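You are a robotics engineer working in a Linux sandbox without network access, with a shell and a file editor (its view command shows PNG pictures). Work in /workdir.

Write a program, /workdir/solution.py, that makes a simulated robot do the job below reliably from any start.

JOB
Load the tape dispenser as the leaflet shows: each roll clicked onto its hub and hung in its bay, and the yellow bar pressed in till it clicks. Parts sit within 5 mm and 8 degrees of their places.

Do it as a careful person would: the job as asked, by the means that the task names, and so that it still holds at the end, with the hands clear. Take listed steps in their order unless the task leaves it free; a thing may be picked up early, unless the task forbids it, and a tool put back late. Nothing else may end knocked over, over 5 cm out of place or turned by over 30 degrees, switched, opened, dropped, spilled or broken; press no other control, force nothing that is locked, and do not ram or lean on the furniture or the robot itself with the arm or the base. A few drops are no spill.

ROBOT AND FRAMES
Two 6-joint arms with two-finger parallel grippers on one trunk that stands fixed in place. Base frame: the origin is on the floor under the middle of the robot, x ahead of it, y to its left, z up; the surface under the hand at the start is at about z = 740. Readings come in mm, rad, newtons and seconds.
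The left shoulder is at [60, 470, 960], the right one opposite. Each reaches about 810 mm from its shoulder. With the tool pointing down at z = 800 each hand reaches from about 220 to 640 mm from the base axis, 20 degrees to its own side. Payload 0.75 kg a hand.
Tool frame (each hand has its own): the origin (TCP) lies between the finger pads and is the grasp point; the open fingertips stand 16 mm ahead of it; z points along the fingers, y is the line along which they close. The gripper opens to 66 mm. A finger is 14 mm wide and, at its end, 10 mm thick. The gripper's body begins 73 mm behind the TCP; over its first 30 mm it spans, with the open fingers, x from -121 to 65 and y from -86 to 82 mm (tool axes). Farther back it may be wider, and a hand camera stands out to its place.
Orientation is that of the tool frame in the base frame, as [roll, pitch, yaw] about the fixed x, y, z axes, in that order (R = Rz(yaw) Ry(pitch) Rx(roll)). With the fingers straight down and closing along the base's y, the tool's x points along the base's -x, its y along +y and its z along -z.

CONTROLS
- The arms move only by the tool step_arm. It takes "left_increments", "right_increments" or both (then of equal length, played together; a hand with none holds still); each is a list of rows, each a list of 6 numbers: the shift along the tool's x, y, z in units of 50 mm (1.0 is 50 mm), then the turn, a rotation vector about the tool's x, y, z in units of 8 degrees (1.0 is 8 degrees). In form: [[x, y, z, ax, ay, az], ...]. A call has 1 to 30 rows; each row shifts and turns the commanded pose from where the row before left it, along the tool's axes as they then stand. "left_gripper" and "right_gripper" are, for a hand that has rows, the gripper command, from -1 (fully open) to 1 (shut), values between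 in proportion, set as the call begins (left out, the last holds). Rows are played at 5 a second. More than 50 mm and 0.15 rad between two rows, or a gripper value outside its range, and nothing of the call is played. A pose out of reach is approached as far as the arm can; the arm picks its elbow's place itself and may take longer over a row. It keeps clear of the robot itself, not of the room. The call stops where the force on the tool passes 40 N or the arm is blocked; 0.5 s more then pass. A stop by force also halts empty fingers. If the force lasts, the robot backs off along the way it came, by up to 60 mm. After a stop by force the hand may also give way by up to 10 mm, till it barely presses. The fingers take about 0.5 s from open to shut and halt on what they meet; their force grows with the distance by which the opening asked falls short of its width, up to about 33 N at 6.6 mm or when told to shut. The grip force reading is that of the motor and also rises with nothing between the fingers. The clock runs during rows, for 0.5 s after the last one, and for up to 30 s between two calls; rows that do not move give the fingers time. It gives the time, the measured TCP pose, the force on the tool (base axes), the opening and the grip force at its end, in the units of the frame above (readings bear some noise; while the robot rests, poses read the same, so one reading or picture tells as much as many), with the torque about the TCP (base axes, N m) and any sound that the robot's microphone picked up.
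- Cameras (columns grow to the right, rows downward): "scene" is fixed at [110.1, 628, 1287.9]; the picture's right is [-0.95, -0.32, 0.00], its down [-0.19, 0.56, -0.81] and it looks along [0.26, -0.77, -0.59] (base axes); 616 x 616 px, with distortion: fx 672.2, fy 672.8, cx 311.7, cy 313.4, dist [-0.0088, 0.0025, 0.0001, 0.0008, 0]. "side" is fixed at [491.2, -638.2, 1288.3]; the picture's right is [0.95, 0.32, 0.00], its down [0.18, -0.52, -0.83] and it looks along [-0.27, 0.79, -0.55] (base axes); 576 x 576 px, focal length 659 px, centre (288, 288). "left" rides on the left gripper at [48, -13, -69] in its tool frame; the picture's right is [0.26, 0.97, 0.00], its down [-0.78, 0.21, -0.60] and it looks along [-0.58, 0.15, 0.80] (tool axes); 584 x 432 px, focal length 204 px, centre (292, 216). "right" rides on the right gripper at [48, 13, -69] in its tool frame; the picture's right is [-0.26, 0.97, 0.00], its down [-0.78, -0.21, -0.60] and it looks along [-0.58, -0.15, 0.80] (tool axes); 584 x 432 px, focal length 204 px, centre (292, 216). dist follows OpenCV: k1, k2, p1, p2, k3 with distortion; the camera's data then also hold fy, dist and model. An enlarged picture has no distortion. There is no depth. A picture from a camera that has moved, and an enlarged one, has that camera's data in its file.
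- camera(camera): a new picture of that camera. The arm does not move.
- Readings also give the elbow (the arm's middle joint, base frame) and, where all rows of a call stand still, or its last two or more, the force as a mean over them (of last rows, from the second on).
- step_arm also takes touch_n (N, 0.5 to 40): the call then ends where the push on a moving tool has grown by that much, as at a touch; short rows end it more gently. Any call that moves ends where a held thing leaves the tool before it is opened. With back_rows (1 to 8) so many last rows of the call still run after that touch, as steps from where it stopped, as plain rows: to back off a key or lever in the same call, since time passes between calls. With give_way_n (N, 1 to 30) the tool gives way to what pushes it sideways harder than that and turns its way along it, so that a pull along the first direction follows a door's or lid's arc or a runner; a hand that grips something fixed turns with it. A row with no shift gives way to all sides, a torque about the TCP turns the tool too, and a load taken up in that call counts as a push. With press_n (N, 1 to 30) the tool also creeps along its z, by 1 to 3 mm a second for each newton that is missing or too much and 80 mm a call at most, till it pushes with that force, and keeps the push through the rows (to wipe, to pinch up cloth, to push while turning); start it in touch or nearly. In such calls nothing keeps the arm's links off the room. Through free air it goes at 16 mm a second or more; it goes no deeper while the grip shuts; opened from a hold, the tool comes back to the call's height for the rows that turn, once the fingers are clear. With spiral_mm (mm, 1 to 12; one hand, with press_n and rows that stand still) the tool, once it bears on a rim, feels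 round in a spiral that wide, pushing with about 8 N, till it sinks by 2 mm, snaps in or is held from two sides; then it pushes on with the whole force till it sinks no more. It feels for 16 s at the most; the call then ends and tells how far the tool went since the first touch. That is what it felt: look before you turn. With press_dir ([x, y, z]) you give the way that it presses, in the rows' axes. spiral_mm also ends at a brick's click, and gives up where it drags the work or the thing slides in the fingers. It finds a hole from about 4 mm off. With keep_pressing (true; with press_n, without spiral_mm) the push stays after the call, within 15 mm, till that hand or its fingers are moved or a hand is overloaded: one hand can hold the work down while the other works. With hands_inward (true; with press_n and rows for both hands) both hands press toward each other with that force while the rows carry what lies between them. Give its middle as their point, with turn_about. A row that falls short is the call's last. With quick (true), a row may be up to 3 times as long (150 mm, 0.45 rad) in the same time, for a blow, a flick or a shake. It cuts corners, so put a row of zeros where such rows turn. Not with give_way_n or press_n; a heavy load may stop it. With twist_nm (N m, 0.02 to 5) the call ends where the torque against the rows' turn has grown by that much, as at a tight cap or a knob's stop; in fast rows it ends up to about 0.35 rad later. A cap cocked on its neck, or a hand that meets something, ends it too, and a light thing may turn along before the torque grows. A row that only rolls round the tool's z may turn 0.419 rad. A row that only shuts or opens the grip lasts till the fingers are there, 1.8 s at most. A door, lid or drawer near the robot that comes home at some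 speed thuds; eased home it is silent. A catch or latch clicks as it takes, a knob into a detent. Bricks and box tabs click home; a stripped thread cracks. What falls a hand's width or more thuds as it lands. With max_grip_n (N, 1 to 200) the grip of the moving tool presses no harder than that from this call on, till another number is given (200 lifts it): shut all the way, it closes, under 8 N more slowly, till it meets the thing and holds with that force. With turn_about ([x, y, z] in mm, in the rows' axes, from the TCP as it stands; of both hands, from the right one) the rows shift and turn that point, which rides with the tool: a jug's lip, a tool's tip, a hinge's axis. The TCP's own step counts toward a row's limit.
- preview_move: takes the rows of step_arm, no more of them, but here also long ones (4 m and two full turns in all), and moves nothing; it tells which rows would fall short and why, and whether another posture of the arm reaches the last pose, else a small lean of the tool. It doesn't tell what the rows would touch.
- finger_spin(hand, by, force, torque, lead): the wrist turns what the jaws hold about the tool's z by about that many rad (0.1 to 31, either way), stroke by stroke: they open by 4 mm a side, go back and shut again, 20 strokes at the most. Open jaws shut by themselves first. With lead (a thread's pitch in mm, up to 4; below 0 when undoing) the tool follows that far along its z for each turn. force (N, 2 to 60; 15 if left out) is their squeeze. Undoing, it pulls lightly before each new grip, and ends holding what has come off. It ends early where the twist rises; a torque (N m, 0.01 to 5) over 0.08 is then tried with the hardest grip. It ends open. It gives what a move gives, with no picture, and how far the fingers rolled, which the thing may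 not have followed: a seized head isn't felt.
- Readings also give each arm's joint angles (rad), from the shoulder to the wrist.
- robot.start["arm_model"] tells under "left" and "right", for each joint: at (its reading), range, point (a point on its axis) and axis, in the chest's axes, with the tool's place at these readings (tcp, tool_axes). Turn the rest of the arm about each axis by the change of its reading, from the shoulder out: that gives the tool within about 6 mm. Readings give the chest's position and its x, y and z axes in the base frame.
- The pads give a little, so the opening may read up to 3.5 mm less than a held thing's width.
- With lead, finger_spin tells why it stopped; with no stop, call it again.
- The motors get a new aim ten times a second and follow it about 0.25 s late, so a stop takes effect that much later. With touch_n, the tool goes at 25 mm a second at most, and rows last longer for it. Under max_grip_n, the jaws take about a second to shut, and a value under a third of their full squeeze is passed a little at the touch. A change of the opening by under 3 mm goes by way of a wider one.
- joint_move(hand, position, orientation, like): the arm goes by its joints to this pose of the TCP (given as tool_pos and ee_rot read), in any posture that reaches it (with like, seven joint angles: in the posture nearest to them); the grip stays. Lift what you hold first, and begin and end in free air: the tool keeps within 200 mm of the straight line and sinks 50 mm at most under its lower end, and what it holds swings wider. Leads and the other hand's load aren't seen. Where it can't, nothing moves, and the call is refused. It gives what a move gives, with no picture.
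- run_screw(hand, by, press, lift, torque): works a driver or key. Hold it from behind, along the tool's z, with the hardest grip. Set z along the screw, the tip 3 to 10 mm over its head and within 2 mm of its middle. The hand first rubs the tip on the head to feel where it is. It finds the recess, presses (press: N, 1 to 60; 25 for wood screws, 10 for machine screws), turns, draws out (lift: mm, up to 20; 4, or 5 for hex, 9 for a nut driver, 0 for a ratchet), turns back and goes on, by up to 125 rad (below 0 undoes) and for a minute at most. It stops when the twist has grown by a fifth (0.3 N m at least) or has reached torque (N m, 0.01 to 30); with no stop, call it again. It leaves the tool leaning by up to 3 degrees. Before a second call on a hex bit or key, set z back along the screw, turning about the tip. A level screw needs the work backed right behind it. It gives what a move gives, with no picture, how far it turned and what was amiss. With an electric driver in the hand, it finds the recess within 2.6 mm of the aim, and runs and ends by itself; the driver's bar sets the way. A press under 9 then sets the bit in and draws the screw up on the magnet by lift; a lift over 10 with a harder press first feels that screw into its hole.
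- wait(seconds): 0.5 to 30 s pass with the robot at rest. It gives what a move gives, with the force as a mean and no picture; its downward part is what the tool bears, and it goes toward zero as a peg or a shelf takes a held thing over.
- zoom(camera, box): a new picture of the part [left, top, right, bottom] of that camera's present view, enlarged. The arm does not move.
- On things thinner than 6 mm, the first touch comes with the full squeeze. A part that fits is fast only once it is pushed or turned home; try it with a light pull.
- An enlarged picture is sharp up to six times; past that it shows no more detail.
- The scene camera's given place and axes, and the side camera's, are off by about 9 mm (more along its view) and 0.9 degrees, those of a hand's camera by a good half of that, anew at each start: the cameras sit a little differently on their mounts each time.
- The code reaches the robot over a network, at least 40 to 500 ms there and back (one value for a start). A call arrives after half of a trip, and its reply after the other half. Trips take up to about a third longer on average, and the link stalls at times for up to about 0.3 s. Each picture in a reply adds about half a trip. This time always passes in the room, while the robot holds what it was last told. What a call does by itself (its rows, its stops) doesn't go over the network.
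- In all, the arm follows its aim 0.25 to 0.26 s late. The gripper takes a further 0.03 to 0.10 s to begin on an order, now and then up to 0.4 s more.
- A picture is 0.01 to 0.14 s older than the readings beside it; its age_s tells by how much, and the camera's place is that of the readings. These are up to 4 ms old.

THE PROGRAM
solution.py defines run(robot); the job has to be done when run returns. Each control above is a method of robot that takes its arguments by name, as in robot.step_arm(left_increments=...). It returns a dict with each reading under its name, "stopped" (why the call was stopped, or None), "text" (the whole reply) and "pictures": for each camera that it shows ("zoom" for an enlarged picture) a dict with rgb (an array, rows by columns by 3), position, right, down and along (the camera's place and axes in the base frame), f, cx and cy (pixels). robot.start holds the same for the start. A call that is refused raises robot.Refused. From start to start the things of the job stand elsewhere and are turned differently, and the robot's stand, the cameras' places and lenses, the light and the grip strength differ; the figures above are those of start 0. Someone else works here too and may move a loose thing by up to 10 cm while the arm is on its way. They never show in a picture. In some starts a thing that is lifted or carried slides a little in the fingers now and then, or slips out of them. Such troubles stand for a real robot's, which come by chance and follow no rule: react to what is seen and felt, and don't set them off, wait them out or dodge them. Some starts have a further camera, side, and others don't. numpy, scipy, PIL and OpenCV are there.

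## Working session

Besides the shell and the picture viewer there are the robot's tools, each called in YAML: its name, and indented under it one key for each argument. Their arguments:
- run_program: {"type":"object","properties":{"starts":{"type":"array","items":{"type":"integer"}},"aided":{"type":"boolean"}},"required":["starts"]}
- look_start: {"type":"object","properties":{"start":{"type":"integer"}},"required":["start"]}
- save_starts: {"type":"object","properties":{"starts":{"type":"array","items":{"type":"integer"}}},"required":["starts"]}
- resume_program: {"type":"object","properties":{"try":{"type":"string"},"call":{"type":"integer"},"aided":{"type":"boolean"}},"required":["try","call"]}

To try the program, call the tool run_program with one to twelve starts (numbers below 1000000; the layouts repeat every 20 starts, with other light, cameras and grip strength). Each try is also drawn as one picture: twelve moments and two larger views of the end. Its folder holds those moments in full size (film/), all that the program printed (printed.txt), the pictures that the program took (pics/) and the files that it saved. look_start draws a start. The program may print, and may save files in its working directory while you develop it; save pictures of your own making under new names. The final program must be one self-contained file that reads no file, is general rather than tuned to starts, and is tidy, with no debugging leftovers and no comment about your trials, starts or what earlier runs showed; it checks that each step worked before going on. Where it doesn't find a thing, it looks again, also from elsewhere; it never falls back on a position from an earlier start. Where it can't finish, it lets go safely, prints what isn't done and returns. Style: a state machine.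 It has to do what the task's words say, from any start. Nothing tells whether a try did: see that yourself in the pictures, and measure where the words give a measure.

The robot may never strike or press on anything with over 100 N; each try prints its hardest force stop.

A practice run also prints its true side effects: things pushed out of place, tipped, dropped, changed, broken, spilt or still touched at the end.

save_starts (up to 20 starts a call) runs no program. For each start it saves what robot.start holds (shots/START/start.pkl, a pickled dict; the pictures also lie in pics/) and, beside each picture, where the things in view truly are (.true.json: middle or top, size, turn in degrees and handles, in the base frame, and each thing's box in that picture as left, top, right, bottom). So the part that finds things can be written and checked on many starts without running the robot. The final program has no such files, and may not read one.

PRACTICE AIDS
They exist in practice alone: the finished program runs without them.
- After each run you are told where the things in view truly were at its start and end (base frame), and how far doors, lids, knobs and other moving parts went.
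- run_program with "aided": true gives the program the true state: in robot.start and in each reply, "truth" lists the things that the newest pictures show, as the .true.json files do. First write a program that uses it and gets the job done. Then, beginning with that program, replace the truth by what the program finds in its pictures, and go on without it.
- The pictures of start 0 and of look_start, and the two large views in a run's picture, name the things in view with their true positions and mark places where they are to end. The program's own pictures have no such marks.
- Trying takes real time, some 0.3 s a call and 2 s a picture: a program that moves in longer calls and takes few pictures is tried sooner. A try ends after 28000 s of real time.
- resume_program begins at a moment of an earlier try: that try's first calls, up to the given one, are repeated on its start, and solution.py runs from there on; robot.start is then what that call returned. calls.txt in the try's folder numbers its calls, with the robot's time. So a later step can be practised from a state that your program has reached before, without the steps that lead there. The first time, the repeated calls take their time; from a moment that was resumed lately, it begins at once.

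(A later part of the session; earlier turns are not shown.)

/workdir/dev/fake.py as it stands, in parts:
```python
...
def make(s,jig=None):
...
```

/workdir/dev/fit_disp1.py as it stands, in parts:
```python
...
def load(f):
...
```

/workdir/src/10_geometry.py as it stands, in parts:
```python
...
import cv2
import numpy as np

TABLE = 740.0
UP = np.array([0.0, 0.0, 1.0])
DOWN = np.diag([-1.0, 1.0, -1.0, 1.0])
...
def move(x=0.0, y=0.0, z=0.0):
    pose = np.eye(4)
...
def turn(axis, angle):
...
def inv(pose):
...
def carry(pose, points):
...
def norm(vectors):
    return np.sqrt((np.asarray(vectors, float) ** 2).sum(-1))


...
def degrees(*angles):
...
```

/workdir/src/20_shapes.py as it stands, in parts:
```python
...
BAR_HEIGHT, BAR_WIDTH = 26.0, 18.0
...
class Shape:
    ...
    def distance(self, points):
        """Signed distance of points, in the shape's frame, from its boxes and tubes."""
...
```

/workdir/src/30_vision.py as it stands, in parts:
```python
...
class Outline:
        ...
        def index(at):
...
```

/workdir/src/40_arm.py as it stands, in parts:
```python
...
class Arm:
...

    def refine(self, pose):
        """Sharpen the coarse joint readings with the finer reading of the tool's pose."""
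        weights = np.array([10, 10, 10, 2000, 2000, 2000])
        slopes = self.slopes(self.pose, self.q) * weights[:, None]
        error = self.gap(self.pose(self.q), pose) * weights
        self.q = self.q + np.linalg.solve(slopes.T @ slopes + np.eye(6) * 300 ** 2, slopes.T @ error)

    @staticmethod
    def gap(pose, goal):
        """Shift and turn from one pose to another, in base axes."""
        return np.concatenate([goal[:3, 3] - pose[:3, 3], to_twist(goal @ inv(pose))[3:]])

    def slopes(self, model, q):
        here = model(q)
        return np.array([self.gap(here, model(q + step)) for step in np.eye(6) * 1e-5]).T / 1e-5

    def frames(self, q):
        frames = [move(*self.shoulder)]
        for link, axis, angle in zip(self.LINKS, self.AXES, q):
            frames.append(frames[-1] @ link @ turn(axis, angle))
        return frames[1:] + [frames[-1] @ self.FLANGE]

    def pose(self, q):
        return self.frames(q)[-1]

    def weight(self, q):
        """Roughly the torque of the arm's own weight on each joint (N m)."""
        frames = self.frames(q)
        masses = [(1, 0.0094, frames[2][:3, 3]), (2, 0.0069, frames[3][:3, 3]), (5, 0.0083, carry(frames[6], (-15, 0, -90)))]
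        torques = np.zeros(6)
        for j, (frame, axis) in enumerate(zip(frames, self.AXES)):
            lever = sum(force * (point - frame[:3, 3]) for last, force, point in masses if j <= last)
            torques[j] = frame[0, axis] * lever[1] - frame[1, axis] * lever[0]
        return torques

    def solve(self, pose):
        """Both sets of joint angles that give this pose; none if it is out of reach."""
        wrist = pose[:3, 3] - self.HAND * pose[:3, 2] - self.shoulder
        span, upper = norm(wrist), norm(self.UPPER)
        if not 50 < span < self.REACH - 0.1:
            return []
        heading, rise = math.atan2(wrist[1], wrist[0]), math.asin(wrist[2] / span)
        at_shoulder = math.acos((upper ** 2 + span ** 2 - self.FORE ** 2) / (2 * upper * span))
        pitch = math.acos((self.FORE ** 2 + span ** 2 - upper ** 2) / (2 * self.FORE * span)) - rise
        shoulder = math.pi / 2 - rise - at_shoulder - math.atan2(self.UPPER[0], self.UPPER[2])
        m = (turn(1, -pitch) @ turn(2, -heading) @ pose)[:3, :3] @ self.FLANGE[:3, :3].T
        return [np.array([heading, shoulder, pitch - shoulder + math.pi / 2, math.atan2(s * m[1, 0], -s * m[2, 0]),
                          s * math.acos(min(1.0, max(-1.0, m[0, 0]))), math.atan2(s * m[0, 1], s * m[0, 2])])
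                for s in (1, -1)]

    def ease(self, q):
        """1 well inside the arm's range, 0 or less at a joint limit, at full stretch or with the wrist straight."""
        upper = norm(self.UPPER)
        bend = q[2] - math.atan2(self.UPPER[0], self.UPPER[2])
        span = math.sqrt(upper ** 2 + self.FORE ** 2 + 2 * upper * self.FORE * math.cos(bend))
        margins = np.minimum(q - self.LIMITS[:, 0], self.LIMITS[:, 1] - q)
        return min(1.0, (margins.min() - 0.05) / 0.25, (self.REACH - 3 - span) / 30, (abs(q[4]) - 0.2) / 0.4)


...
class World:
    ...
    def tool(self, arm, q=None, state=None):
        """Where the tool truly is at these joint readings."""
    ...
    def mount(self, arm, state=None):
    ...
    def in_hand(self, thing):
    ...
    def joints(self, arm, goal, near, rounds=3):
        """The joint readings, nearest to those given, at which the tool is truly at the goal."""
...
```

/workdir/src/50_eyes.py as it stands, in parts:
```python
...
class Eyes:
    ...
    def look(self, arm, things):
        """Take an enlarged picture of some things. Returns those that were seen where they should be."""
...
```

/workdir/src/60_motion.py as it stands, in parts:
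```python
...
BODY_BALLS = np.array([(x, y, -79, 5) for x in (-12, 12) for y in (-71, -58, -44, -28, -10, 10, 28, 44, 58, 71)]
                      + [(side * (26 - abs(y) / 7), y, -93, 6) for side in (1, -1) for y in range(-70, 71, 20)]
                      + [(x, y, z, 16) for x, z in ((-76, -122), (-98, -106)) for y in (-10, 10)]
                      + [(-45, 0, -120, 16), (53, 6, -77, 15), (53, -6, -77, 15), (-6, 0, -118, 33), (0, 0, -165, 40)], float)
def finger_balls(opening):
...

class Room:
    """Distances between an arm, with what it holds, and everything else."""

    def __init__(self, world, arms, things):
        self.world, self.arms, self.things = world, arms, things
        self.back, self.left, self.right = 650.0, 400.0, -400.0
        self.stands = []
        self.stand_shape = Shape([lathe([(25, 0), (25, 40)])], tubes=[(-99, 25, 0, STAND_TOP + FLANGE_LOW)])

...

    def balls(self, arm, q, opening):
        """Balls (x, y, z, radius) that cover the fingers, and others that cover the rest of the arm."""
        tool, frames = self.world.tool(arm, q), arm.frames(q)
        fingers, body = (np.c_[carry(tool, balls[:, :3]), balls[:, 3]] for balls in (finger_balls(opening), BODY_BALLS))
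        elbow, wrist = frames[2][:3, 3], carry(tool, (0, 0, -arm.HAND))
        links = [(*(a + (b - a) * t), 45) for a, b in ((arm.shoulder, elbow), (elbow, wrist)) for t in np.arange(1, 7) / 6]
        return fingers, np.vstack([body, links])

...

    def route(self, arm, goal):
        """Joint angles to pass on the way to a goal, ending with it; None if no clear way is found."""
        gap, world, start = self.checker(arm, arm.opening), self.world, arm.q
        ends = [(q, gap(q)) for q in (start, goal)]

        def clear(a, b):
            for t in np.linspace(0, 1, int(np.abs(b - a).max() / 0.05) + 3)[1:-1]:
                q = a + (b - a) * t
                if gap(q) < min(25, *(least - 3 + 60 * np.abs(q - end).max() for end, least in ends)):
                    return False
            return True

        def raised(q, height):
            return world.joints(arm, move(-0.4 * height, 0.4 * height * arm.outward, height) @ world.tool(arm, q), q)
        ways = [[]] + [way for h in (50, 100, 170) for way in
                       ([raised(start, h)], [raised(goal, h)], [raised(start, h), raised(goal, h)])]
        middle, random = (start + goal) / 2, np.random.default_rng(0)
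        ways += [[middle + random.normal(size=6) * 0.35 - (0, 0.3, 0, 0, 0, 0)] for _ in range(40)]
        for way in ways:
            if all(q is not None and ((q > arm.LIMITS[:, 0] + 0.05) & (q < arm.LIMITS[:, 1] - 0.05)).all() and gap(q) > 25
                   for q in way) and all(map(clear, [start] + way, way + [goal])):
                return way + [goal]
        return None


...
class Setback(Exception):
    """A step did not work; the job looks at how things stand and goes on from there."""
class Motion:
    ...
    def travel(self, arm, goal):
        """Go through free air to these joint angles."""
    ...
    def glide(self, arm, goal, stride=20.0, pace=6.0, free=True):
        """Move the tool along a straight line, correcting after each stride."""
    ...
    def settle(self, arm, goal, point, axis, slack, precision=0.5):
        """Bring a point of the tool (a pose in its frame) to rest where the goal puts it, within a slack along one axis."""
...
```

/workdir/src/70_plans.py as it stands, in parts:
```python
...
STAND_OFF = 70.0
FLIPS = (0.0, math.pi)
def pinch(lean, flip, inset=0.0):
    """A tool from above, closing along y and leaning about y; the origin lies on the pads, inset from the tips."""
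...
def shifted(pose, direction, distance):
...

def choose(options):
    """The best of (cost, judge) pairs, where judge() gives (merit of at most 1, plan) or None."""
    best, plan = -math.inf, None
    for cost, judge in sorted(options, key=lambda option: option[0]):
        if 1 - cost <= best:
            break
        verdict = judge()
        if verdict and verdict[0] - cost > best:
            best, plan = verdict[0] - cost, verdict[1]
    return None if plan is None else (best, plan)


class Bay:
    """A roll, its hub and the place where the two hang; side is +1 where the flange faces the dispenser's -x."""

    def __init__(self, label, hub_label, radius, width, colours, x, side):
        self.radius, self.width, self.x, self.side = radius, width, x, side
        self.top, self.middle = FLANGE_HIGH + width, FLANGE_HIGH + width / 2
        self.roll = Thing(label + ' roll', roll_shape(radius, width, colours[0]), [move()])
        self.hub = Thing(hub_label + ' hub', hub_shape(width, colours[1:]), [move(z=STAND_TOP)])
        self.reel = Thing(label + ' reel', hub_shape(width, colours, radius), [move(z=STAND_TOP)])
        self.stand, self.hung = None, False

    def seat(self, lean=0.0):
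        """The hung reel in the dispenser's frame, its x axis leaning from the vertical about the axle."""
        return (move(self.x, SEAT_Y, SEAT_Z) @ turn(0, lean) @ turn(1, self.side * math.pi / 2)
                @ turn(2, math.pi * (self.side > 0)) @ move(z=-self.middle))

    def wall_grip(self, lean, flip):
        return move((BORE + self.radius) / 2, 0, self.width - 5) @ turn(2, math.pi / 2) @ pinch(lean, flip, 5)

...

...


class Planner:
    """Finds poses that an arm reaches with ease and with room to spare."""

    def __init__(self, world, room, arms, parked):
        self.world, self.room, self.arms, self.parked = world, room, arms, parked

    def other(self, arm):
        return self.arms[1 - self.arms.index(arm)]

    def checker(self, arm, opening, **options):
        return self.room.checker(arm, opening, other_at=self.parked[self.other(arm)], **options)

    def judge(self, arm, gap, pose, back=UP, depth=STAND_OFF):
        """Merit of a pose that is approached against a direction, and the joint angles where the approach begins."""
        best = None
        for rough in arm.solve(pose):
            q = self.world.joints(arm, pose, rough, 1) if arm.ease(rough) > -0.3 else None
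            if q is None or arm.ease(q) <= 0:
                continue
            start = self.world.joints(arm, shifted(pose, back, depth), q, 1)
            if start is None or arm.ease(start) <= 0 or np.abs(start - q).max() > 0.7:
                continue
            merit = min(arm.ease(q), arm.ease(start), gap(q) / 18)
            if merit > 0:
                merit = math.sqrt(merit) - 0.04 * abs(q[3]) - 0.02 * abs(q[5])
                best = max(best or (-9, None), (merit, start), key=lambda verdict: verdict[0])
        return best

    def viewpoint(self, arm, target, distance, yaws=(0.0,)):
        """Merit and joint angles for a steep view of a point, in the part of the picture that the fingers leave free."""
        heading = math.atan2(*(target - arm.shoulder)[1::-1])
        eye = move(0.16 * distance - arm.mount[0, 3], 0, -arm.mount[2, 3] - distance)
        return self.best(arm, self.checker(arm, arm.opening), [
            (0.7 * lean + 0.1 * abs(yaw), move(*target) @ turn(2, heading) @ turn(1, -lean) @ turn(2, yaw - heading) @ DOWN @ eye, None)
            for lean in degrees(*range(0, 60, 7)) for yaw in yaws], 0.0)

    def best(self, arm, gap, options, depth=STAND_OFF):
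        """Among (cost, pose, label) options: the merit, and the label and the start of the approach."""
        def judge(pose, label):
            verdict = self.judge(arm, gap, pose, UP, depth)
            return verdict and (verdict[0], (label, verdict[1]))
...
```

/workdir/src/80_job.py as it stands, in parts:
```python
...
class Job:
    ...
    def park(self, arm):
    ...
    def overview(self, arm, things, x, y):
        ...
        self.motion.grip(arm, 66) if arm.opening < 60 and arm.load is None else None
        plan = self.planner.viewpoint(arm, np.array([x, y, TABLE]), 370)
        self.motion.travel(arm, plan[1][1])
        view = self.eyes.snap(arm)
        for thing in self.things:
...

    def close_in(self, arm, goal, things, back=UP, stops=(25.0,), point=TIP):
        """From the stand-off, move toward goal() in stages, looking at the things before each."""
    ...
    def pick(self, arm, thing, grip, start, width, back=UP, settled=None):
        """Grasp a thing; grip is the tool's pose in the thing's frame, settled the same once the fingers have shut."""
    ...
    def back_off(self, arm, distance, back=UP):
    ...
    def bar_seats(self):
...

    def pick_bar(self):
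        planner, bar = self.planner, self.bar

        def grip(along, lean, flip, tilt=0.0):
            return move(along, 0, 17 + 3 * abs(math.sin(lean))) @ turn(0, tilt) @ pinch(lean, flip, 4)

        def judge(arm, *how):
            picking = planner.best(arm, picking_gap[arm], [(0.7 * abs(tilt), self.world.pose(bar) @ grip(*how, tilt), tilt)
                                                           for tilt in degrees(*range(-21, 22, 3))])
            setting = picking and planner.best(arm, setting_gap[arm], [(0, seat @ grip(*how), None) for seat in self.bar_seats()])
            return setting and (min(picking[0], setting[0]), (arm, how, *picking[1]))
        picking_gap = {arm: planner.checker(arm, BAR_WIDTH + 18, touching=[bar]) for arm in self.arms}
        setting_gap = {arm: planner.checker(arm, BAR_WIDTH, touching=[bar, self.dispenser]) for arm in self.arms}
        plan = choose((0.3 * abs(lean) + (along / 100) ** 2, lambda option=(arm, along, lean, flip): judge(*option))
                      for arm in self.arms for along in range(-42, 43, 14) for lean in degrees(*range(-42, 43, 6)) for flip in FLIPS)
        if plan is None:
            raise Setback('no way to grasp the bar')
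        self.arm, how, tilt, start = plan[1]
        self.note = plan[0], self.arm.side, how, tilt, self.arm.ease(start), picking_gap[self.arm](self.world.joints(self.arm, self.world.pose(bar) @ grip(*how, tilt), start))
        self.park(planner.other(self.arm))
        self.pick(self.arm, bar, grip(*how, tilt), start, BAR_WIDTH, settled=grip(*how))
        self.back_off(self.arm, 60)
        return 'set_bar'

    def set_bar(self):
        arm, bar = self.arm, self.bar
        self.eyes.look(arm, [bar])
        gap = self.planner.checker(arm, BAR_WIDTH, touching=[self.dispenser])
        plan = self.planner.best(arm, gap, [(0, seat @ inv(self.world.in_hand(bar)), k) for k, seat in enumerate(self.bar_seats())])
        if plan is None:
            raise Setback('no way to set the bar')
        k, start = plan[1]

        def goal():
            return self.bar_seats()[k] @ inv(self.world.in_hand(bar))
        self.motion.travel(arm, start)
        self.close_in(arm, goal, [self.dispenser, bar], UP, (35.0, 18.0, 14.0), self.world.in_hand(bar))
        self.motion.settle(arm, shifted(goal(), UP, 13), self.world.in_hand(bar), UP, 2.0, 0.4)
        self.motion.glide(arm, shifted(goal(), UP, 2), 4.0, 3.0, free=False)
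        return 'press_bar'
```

```bash
cd /workdir; python - <<'E'
s=open('/workdir/src/60_motion.py').read()
a=s.index('    def balls(self'); b=s.index('    def route(')
s=s[:a]+'''    @staticmethod
    def links(arm, tool, q):
        """Balls (x, y, z, radius) along the upper arm and the forearm."""
        elbow = arm.shoulder + (turn(2, q[0]) @ turn(1, q[1]))[:3, :3] @ arm.UPPER
        wrist = tool[:3, 3] - arm.HAND * tool[:3, 2]
        steps = np.arange(1, 7)[:, None] / 6
        return np.c_[np.vstack([arm.shoulder + (elbow - arm.shoulder) * steps, elbow + (wrist - elbow) * steps]), np.full(12, 45)]

    def arm_balls(self, arm, tool, q, opening):
        hand = np.vstack([finger_balls(opening), BODY_BALLS])
        return np.vstack([np.c_[carry(tool, hand[:, :3]), hand[:, 3]], self.links(arm, tool, q)])

    def surroundings(self, points):
        x, y, z = (points - (0, 0, TABLE)).T
        leaflet = np.maximum((self.back - x) * 0.88 + z * 0.47, z - 280)
        tall = np.max([self.left + 200 - y, z - 200, 250 - x], 0)
        return np.min([z, leaflet, tall, np.maximum(self.left - y, z - 90), np.maximum(y - self.right, z - 50),
                       np.maximum(x - 200, z - 105)], 0)

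    def checker(self, arm, opening, cargo=None, touching=(), rival=None):
        """A function of a tool pose and its joint angles that gives the least gap to anything, in mm.

        The fingers and the cargo (points in the tool frame) may touch the things named in touching.
        """
        world = self.world
        solids = [(thing.shape, inv(world.pose(thing)), thing in touching) for thing in self.things
                  if thing.pose is not None and thing.holder is not arm]
        solids += [(self.stand_shape, inv(stand), bool(touching)) for stand in self.stands]
        cargo = np.zeros((0, 3)) if cargo is None else cargo
        hand = np.vstack([BODY_BALLS, finger_balls(opening), np.c_[cargo, np.zeros(len(cargo))]])
        body = 12 + len(BODY_BALLS)
        allowance = (np.arange(12 + len(hand)) >= body) * 10.0 * bool(touching)

        def gap(tool, q):
            balls = np.vstack([self.links(arm, tool, q), np.c_[carry(tool, hand[:, :3]), hand[:, 3]]])
            least = min(40, (self.surroundings(balls[:, :3]) - balls[:, 3] + allowance).min())
            for shape, into, touched in solids:
                some = balls[:body] if touched else balls
                points = carry(into, some[:, :3])
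                near = norm(points - shape.middle) - some[:, 3] < shape.radius + least
                if near.any():
                    least = min(least, (shape.distance(points[near]) - some[near, 3]).min())
            return least if rival is None else min(least, ball_gap(balls[:len(balls) - len(cargo) * bool(touching)], rival))
        return gap

'''+s[b:]
s=s.replace('''class Room:''','''def ball_gap(some, others):
    near = others[norm(others[:, :3] - some[:, :3].mean(0)) < 450]
    return (cdist(some[:, :3], near[:, :3]) - some[:, 3:] - near[:, 3]).min(initial=99)


def hull_points(shape):
    return shape.corners[::len(shape.corners) // 90 | 1]


class Room:''')
s=s.replace('''        gap, world, start = self.checker(arm, arm.opening), self.world, arm.q
        ends = [(q, gap(q)) for q in (start, goal)]
''','''        world, start, other = self.world, arm.q, self.arms[1 - self.arms.index(arm)]
        cargo = None if arm.load is None else carry(world.in_hand(arm.load), hull_points(arm.load.shape))
        checker = self.checker(arm, arm.opening, cargo, rival=self.arm_balls(other, world.tool(other), other.q, other.opening))

        def gap(q):
            return checker(world.tool(arm, q), q)
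        ends = [(q, gap(q)) for q in (start, goal)]
''')
open('/workdir/src/60_motion.py','w').write(s)
s=open('/workdir/src/10_geometry.py').read()
s=s.replace("import numpy as np\n","import numpy as np\nfrom scipy.spatial.distance import cdist\n")
s=s.replace("""    return np.sqrt((np.asarray(vectors, float) ** 2).sum(-1))""","""    return np.sqrt(np.square(vectors).sum(-1))""")
open('/workdir/src/10_geometry.py','w').write(s)

s=open('/workdir/src/70_plans.py').read()
a=s.index('def choose('); b=s.index('class Bay')
s=s[:a]+'''def optimise(merit, choices, bounds, draws=400):
    """The highest merit(choice, *values) found by random draws and hill climbing: (merit, choice, values)."""
    random = np.random.default_rng(1)
    low, high = np.array(bounds, float).T

    def trial(choice, values):
        return merit(choice, *values), choice, values

    def worth(result):
        return result[0]
    climbers = [result for choice in choices for result in
                sorted((trial(choice, random.uniform(low, high)) for _ in range(draws // len(choices))), key=worth)[-3:]]
    for size, count in ((0.15, 8), (0.1, 6), (0.06, 4), (0.04, 2), (0.02, 2), (0.01, 1)):
        climbers = sorted(climbers, key=worth)[-count:]
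        for k in range(len(climbers)):
            for _ in range(8 * len(bounds)):
                _, choice, values = climbers[k]
                nearby = np.clip(values + random.normal(size=len(low)) * size * (high - low), low, high)
                climbers[k] = max(climbers[k], trial(choice, nearby), key=worth)
    return climbers[0]


'''+s[b:]
a=s.index('class Planner')
s=s[:a]+'''class Planner:
    """Rates poses by how easily an arm reaches them and how much room they leave."""

    def __init__(self, world, room, arms, parked):
        self.world, self.room, self.arms, self.parked = world, room, arms, parked

    def other(self, arm):
        return self.arms[1 - self.arms.index(arm)]

    def checker(self, arm, opening, cargo=None, touching=()):
        """Gaps for one arm while the other is parked."""
        other = self.other(arm)
        rival = self.room.arm_balls(other, other.pose(self.parked[other]), self.parked[other], 66)
        return self.room.checker(arm, opening, cargo, touching, rival)

    def rate(self, arm, gap, pose, back=UP, depth=STAND_OFF):
        """Merit (above 0 if it can be done, 1 at best) and joint angles of a pose that is entered from its back."""
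        overreach = arm.overreach(pose)
        if overreach > -1:
            return -0.5 - overreach / 100, None
        q = max(arm.solve(pose), key=lambda angles: arm.ease(angles) - 0.2 * abs(angles[3]))
        read = pose @ inv(self.world.tool(arm, q)) @ arm.pose(q)
        ease = 1.0
        for at in (shifted(read, back, depth), read):
            if arm.overreach(at) > -1:
                return -0.5 - arm.overreach(at) / 100, None
            near = min(arm.solve(at), key=lambda angles: np.abs(angles - q).sum())
            ease = min(ease, arm.ease(near), 3 - 3 * np.abs(near - q).max())
        merit = min(ease, gap(pose, near) / 18) if ease > -0.3 else ease
        return (math.sqrt(merit) * (1 - 0.04 * abs(q[3]) - 0.02 * abs(q[5])) if merit > 0 else merit / 3), near

    def entry(self, arm, gap, pose, back=UP, depth=STAND_OFF):
        """The joint angles from which a pose is entered."""
        merit, q = self.rate(arm, gap, pose, back, depth)
        q = self.world.joints(arm, shifted(pose, back, depth), q) if merit > 0 else None
        if q is None:
            raise Setback('the %s arm cannot reach that far' % arm.side)
        return q

    def viewpoint(self, arm, target, distance, most_yaw=0.01):
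        """Joint angles for a steep view of a point, in the part of the picture that the fingers leave free."""
        heading, gap = math.atan2(*(target - arm.shoulder)[1::-1]), self.checker(arm, arm.opening)
        eye = move(0.16 * distance - arm.mount[0, 3], 0, -arm.mount[2, 3] - distance)

        def pose(lean, yaw):
            return move(*target) @ turn(2, heading) @ turn(1, -lean) @ turn(2, yaw - heading) @ DOWN @ eye

        def merit(_, lean, yaw):
            return self.rate(arm, gap, pose(lean, yaw), UP, 0)[0] - 0.4 * lean - 0.05 * abs(yaw)
        return self.entry(arm, gap, pose(*optimise(merit, [arm], [(0, 1), (-most_yaw, most_yaw)], 60)[2]), UP, 0)


'''
open('/workdir/src/70_plans.py','w').write(s)

s=open('/workdir/src/40_arm.py').read()
s=s.replace('''    def solve(self, pose):''','''    def overreach(self, pose):
        return norm(pose[:3, 3] - self.HAND * pose[:3, 2] - self.shoulder) - self.REACH

    def solve(self, pose):''').replace("if not 50 < span < self.REACH - 0.1:","if not 10 < span < self.REACH - 0.1:")
open('/workdir/src/40_arm.py','w').write(s)

s=open('/workdir/src/80_job.py').read()
s=s.replace("""        plan = self.planner.viewpoint(arm, np.array([x, y, TABLE]), 370)
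        self.motion.travel(arm, plan[1][1])
""","""        self.motion.travel(arm, self.planner.viewpoint(arm, np.array([x, y, TABLE]), 370))
""")
a=s.index('    def pick_bar')
s=s[:a]+'''    def pick_bar(self):
        """The bar lies in a tight spot, so the hand may come askew; the bar then turns to the closing fingers."""
        planner, bar, lying = self.planner, self.bar, self.world.pose(self.bar)
        picking = {arm: planner.checker(arm, BAR_WIDTH + 18, touching=[bar]) for arm in self.arms}
        setting = {arm: planner.checker(arm, BAR_WIDTH, touching=[bar, self.dispenser]) for arm in self.arms}
        seats, corners = self.bar_seats(), hull_points(bar.shape)

        def grip(flip, along, lean, tilt=0.0, skew=0.0):
            return move(along, 0, 18 + 3 * abs(math.sin(lean))) @ turn(2, skew) @ turn(0, tilt) @ pinch(lean, flip, 4)

        def merit(choice, along, lean, tilt, skew):
            arm, flip = choice
            pose = lying @ grip(flip, along, lean, tilt, skew)
            worth = planner.rate(arm, picking[arm], pose)[0]
            if worth > 0:
                turned = lying @ move(along) @ turn(2, skew) @ move(-along)
                worth = min(worth, self.room.leeway(bar, carry(turned, corners)) / 6 + 0.3,
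                            max(planner.rate(arm, setting[arm], seat @ grip(flip, along, lean))[0] for seat in seats))
            return worth - 0.2 * abs(lean) - 0.3 * abs(tilt) - 0.4 * abs(skew) - (along / 130) ** 2
        worth, (arm, flip), how = optimise(merit, list(itertools.product(self.arms, FLIPS)),
                                           [(-44, 44), (-0.7, 0.7), (-0.4, 0.4), (-0.35, 0.35)], 1600)
        start = planner.entry(arm, picking[arm], lying @ grip(flip, *how))
        q = planner.rate(arm, picking[arm], lying @ grip(flip, *how))[1]
        self.note = round(worth, 2), arm.side, round(flip), round(how[0]), np.degrees(how[1:]).round(), round(arm.ease(q), 2), round(picking[arm](lying @ grip(flip, *how), q))
        self.arm = arm
        self.park(planner.other(arm))
        self.pick(arm, bar, grip(flip, *how), start, BAR_WIDTH, settled=grip(flip, *how[:2]))
        self.back_off(arm, 60)
        return 'set_bar'

    def set_bar(self):
        arm, bar = self.arm, self.bar
        self.eyes.look(arm, [bar])
        gap = self.planner.checker(arm, BAR_WIDTH, touching=[self.dispenser])

        def seat(k):
            return self.bar_seats()[k] @ inv(self.world.in_hand(bar))

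        def goal():
            return seat(way)
        way = max((0, 1), key=lambda k: self.planner.rate(arm, gap, seat(k))[0])
        self.motion.travel(arm, self.planner.entry(arm, gap, goal()))
        self.close_in(arm, goal, [self.dispenser, bar], UP, (35.0, 18.0, 14.0), self.world.in_hand(bar))
        self.motion.settle(arm, shifted(goal(), UP, 13), self.world.in_hand(bar), UP, 2.0, 0.4)
        self.motion.glide(arm, shifted(goal(), UP, 2), 4.0, 3.0, free=False)
        return 'press_bar'


'''
open('/workdir/src/80_job.py','w').write(s)
s=open('/workdir/src/60_motion.py').read()
s=s.replace('''    def checker(self, arm, opening, cargo''','''    def leeway(self, thing, points):
        """How far points of a thing that lies on the table are from all else."""
        gaps = [other.shape.distance(carry(inv(self.world.pose(other)), points)).min() for other in self.things
                if other is not thing and other.pose is not None]
        gaps += [self.stand_shape.distance(carry(inv(stand), points)).min() for stand in self.stands]
        return min(*gaps, self.back - points[:, 0].max())

    def checker(self, arm, opening, cargo''')
open('/workdir/src/60_motion.py','w').write(s)
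E
cat > /tmp/t3.py <<'E'
exec(open('/workdir/dev/fake.py').read())
for s in map(int,sys.argv[1:]):
    j=make(s); t=time.time()
    try:
        j.pick_bar(); n=j.note; j.set_bar(); r='ok'
    except Setback as e: r=e; n=getattr(j,'note',None)
    print(s,r,n,round(time.time()-t))
E
export OMP_NUM_THREADS=1; (python /tmp/t3.py 0 1 2 3 4 5 6 7 8 9 > /tmp/o1 2>&1 &  python /tmp/t3.py 10 11 12 13 14 15 16 17 18 19 > /tmp/o2 2>&1; wait); cat /tmp/o1 /tmp/o2 | sed 's/np.float64//g'
```

```text
0 ok ((0.64), 'left', 0, -37, array([-13.,   5.,  -0.]), (0.67), 12) 5
1 ok ((0.5), 'left', 3, -37, array([-11.,   5.,  -3.]), (0.48), 9) 6
2 ok ((0.73), 'left', 0, -20, array([-2.,  3., -0.]), (0.64), 11) 6
3 ok ((0.9), 'left', 0, -12, array([-10.,  -5.,   0.]), (0.99), 18) 10
4 ok ((0.73), 'left', 0, -35, array([-14.,   0.,   0.]), (0.79), 14) 9
5 ok ((0.3), 'left', 3, -34, array([-22.,  12.,  -0.]), (0.29), 5) 4
6 ok ((-0.05), 'right', 0, 39, array([ 19.,   8., -10.]), (0.05), 1) 2
7 ok ((0.63), 'left', 0, -3, array([-9.,  2.,  0.]), (0.49), 9) 8
8 ok ((0.6), 'left', 3, -27, array([-20.,   1.,  -0.]), (0.58), 11) 7
9 ok ((0.59), 'left', 3, -26, array([-13.,   3.,  -0.]), (0.56), 10) 7
10 ok ((0.65), 'left', 0, -23, array([-8.,  6.,  0.]), (0.58), 10) 6
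11 ok ((0.53), 'left', 0, -6, array([-2.,  1., -0.]), (0.33), 6) 8
12 ok ((0.67), 'left', 0, 6, array([-11., -20.,   0.]), (0.71), 13) 9
13 ok ((0.36), 'left', 3, -26, array([-14.,   3.,  -0.]), (0.26), 4) 5
14 ok ((0.26), 'left', 3, -34, array([-18.,  21., -20.]), (0.46), 8) 4
15 ok ((0.43), 'left', 0, -22, array([-12.,   4.,   0.]), (0.3), 5) 6
16 ok ((0.91), 'left', 0, -14, array([-9.,  3.,  0.]), 1.0, 18) 10
17 ok ((0.75), 'left', 0, -30, array([-7., -0.,  0.]), (0.74), 13) 9
18 ok ((0.72), 'left', 3, -11, array([-19.,   3.,  -0.]), (0.73), 13) 6
19 ok ((0.67), 'right', 0, 26, array([4., 3., 0.]), (0.61), 11) 7
```

```bash
cd /workdir; ls; wc -l src/*; cat src/10_geometry.py src/20_shapes.py
```

```text
dev
pics
runs
shots
solution.py
src
start0
tools
   87 src/10_geometry.py
  154 src/20_shapes.py
  191 src/30_vision.py
  211 src/40_arm.py
   97 src/50_eyes.py
  225 src/60_motion.py
  115 src/70_plans.py
  139 src/80_job.py
    2 src/90_run.py
 1221 total
"""Load the tape dispenser: press the bar in, click each roll onto its hub and hang it in its bay.

The hand cameras fit known shapes to their pictures. A Kalman filter turns these fits into the
places of the parts and the errors of the arms, and a state machine (class Job) does the work.
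Lengths are in mm and angles in rad. A pose is a 4 x 4 matrix; a twist is a shift and a rotation vector.
"""
import itertools
import math

import cv2
import numpy as np
from scipy.spatial.distance import cdist

TABLE = 740.0
UP = np.array([0.0, 0.0, 1.0])
DOWN = np.diag([-1.0, 1.0, -1.0, 1.0])


# ---------------------------------------------------------------- poses

def move(x=0.0, y=0.0, z=0.0):
    pose = np.eye(4)
    pose[:3, 3] = x, y, z
    return pose


def turn(axis, angle):
    i, j = (axis + 1) % 3, (axis + 2) % 3
    pose = np.eye(4)
    pose[i, i] = pose[j, j] = math.cos(angle)
    pose[j, i] = math.sin(angle)
    pose[i, j] = -pose[j, i]
    return pose


def inv(pose):
    back = np.eye(4)
    back[:3, :3] = pose[:3, :3].T
    back[:3, 3] = -pose[:3, 3] @ pose[:3, :3]
    return back


def carry(pose, points):
    return np.asarray(points, float) @ pose[:3, :3].T + pose[:3, 3]


def from_twist(twist):
    pose = move(*twist[:3])
    pose[:3, :3] = cv2.Rodrigues(np.array(twist[3:], float))[0]
    return pose


def to_twist(pose):
    spin = np.array([pose[2, 1] - pose[1, 2], pose[0, 2] - pose[2, 0], pose[1, 0] - pose[0, 1]]) / 2
    sine = math.sqrt(spin @ spin)
    angle = math.atan2(sine, (pose[0, 0] + pose[1, 1] + pose[2, 2] - 1) / 2)
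    return np.concatenate([pose[:3, 3], spin * (angle / sine if sine > 1e-12 else 1.0)])


def from_angles(position, angles):
    return move(*position) @ turn(2, angles[2]) @ turn(1, angles[1]) @ turn(0, angles[0])


def to_angles(pose):
    return [math.atan2(pose[2, 1], pose[2, 2]), math.atan2(-pose[2, 0], math.hypot(pose[0, 0], pose[1, 0])),
            math.atan2(pose[1, 0], pose[0, 0])]


def norm(vectors):
    return np.sqrt(np.square(vectors).sum(-1))


def angle_between(a, b):
    return math.atan2(norm(np.cross(a, b)), np.dot(a, b))


def aligned(pose, axis, direction):
    """The pose, turned about its origin by the least that lays one of its axes along a direction."""
    spin = np.cross(pose[:3, axis], direction)
    spin *= angle_between(pose[:3, axis], direction) / max(norm(spin), 1e-12)
    return pose @ from_twist([0, 0, 0, *(spin @ pose[:3, :3])])


def degrees(*angles):
    return [math.radians(angle) for angle in angles]


# ---------------------------------------------------------------- shapes

# Colours as (log red/green, log blue/green, log brightness) relative to the mat: mean and spread.
SLATE = (0.10, 0.19, -0.45), (0.07, 0.09, 0.7)
BLUE = (-0.27, 0.66, -0.1), (0.25, 0.22, 0.8)
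RED = (1.2, 0.02, -0.3), (0.4, 0.15, 0.8)
WHITE = (0.2, 0.14, 0.7), (0.08, 0.08, 0.42)
KRAFT = (0.43, -0.25, 0.0), (0.1, 0.13, 0.7)
YELLOW = (0.37, -0.8, -0.1), (0.13, 0.42, 0.8)
BLACK = (0.19, 0.12, -1.3), (0.12, 0.12, 0.75)

POST_TOP, POST_Y, PEG_X, PEG_LENGTH = 63.5, -64.0, 40.0, 10.0
WALL_TOP, SEAT_Y, SEAT_Z = 90.0, 18.0, 72.0
STAND_TOP, FLANGE_LOW, FLANGE_HIGH = 25.0, 15.0, 16.0
BORE, AXLE = 38.0, 6.0
BAR_HEIGHT, BAR_WIDTH = 26.0, 18.0
FINGERTIP, PAD_X = 16.0, 3.3


def loft(rings, caps=True):
    """Corners and faces of the solid that joins a row of rings, each running counter-clockwise."""
    n, count = len(rings[0]), len(rings)
    faces = [[r * n + i, r * n + (i + 1) % n, (r + 1) * n + (i + 1) % n, (r + 1) * n + i]
             for r in range(count - 1) for i in range(n)]
    if caps:
        faces += [list(range(n))[::-1], list(range((count - 1) * n, count * n))]
    return [corner for ring in rings for corner in ring], faces


def lathe(profile, caps=True):
    angles = np.arange(48) * math.pi / 24
    return loft([[(r * math.cos(a), r * math.sin(a), z) for a in angles] for r, z in profile], caps)


def rectangle(x0, x1, y0, y1, z):
    return [(x0, y0, z), (x1, y0, z), (x1, y1, z), (x0, y1, z)]


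def rounded_box(x, y, z0, z1, r):
    def ring(inset, z):
        return [(sx * (x - r) + (r - inset) * math.cos(a + k * math.pi / 2),
                 sy * (y - r) + (r - inset) * math.sin(a + k * math.pi / 2), z)
                for k, (sx, sy) in enumerate([(1, 1), (-1, 1), (-1, -1), (1, -1)]) for a in degrees(0, 30, 60, 90)]
    arc = [(0.98 * r * (1 - math.sin(a)), r * (1 - math.cos(a))) for a in degrees(0, 22.5, 45, 67.5, 90)]
    return loft([ring(inset, z0 + rise) for inset, rise in arc] + [ring(inset, z1 - rise) for inset, rise in arc[::-1]])


class Shape:
    """A mesh with the edges that a camera can see, and boxes and tubes that bound it."""

    def __init__(self, solids, colours=(), marks=(), boxes=(), tubes=()):
        self.colours, self.boxes, self.tubes = tuple(colours), list(boxes), list(tubes)
        corners, faces = [], []
        for solid_corners, solid_faces in solids:
            faces += [[i + len(corners) for i in face] for face in solid_faces]
            corners += solid_corners
        beside, triangles, normals = {}, [], []
        for face in faces:
            ring = np.array([corners[i] for i in face], float)
            normal = np.cross(ring, np.roll(ring, -1, 0)).sum(0)
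            normal /= norm(normal) + 1e-12
            for pair in zip(face, face[1:] + face[:1]):
                beside.setdefault(tuple(sorted(pair)), []).append(normal)
            triangles += [(face[0], b, c) for b, c in zip(face[1:], face[2:])]
            normals += [normal] * (len(face) - 2)
        for mark in marks:
            for i in range(len(mark)):
                beside[len(corners) + i, len(corners) + (i + 1) % len(mark)] = [UP]
            corners += mark
        self.corners, self.triangles, self.normals = np.array(corners, float), np.array(triangles), np.array(normals)
        self.edges = np.array(list(beside))
        self.sides = np.array([(pair[0], pair[-1]) for pair in beside.values()])
        self.sharp = np.array([len(pair) == 1 or pair[0] @ pair[1] < 0.9 for pair in beside.values()])
        self.middle = (self.corners.min(0) + self.corners.max(0)) / 2
        self.radius = norm(self.corners - self.middle).max()

    def hides(self, pose, points):
        """Which of these points, in a camera's frame, lie behind the shape at this pose."""
        corners, normals = carry(pose, self.corners), self.normals @ pose[:3, :3].T
        offsets = (normals * corners[self.triangles[:, 0]]).sum(1)
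        front = offsets < 0
        a, b, c = corners[self.triangles[front].T]
        s0, s1, s2 = (points @ np.cross(u, v).T < 0 for u, v in ((a, b), (b, c), (c, a)))
        winding = (s0 & s1 & s2).astype(np.int8) - ~(s0 | s1 | s2)
        return (winding * (points @ normals[front].T - offsets[front] < -0.7)).sum(1) > 0

    def distance(self, points):
        """Signed distance of points, in the shape's frame, from its boxes and tubes."""
        gaps = [np.maximum(low - points, points - high) for low, high in np.array(self.boxes, float)]
        r, z = norm(points[:, :2]), points[:, 2]
        gaps += [np.stack([np.maximum(r0 - r, r - r1), np.maximum(z0 - z, z - z1)], 1) for r0, r1, z0, z1 in self.tubes]
        return np.min([norm(np.maximum(gap, 0)) + np.minimum(gap.max(1), 0) for gap in gaps], 0)


def dispenser_shape():
    """Origin under the base; the bar's post lies toward -y and the bays side by side along x."""
    half = [(50, 16), (22, WALL_TOP), (13.5, WALL_TOP), (6.6, 79), (6.6, 69), (3, 66)]
    wall = [(SEAT_Y + y, z) for y, z in half] + [(SEAT_Y - y, z) for y, z in half[::-1]]
    solids = [rounded_box(66, 80, 0, 16, 4.7), loft([rectangle(-58, 58, -75, -53, z) for z in (16, POST_TOP)])]
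    boxes = [((-66, -80, 0), (66, 80, 16)), ((-58, -75, 0), (58, -53, POST_TOP))]
    for x in (-55.75, -17.25, 5.25, 55.75):
        solids.append(loft([[(x + side, y, z) for y, z in wall] for side in (-4, 4)]))
    for y, z in ((23, WALL_TOP), (31, 75), (40, 55), (48, 33)):
        boxes.append(((-60, SEAT_Y - y, 0), (60, SEAT_Y + y, z)))
    sockets = [rectangle(x - 6.8, x + 6.8, POST_Y - 6.8, POST_Y + 6.8, POST_TOP) for x in (-PEG_X, PEG_X)]
    return Shape(solids, [SLATE], sockets, boxes)


def bar_shape():
    """Origin between the feet of the pegs, x along the bar."""
    pegs = [loft([rectangle(x - 5, x + 5, -5, 5, z) for z in (0, PEG_LENGTH)]) for x in (-PEG_X, PEG_X)]
    return Shape([rounded_box(58, BAR_WIDTH / 2, PEG_LENGTH, BAR_HEIGHT, 2)] + pegs, [YELLOW],
                 [rectangle(-55.4, 55.4, -7, 7, BAR_HEIGHT)], [((-58, -9, 0), (58, 9, BAR_HEIGHT))])


def roll_shape(radius, width, colour):
    ring = lathe([(BORE, 0), (radius, 0), (radius, width), (BORE, width), (BORE, 0)], caps=False)
    return Shape([ring], [colour], tubes=[(BORE, radius, 0, width)])


def hub_shape(width, colours, radius=None):
    """Origin at the axle's end on the flange side; with a radius, the hub bears its roll."""
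    top = FLANGE_HIGH + width
    outside = [(42.5, FLANGE_LOW), (42.5, FLANGE_HIGH), (37.4, FLANGE_HIGH)]
    if radius:
        outside[2:] = [(radius, FLANGE_HIGH), (radius, top), (BORE, top), (BORE, top - 3)]
    profile = [(AXLE, 0), (AXLE, FLANGE_LOW), *outside, (37.4, top - 3), (34, top + 1), (31, top + 1), (31, top - 1),
               (AXLE, top - 1), (AXLE, top + 14.5), (AXLE - 0.5, top + 15.5), (AXLE - 1.5, top + 16)]
    tubes = [(-99, radius or 42.5, FLANGE_LOW, top + 1), (-99, AXLE, 0, top + 16)]
    return Shape([lathe(profile)], colours, tubes=tubes)


def fingers_shape(opening):
    """The blades of the two fingers in the tool frame; only their outlines count."""
    rings = [[(-17.1, 4.1, -28), (17.7, 2.5, -28), (16.5, 21.6, -28), (-17.1, 18, -28)],
             rectangle(-1.8, 8.3, 0, 0.5, FINGERTIP)]
    shape = Shape([loft([[(x, side * (opening / 2 + y), z) for x, y, z in ring[::side]] for ring in rings])
                   for side in (1, -1)], [BLACK])
    keep = shape.corners[shape.edges, 2].max(1) > 0
    shape.edges, shape.sides, shape.sharp = shape.edges[keep], shape.sides[keep], np.zeros(keep.sum(), bool)
    return shape


def hand_shape(opening):
    """A little more than the fingers and the gripper's body: all that may be in the way of a view."""
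    levels = [(-75, -26, 22, 25), (-56, -30, 27, 24), (-44, -31, 30, 23), (-34, -26, 29, 22), (-26, -20, 19, 21),
              (17, -3, 9.5, 2)]
    solids = [loft([[(x, side * (opening / 2 + y), z) for x, y, z in rectangle(x0, x1, -0.8, thick, z)[::side]]
                    for z, x0, x1, thick in levels]) for side in (1, -1)]
    solids.append(loft([rectangle(-33, 33, -77, 77, z) for z in (-135, -73)]))
    solids.append(loft([rectangle(-115, -30, -25, 25, z) for z in (-140, -88)]))
    return Shape(solids)
```

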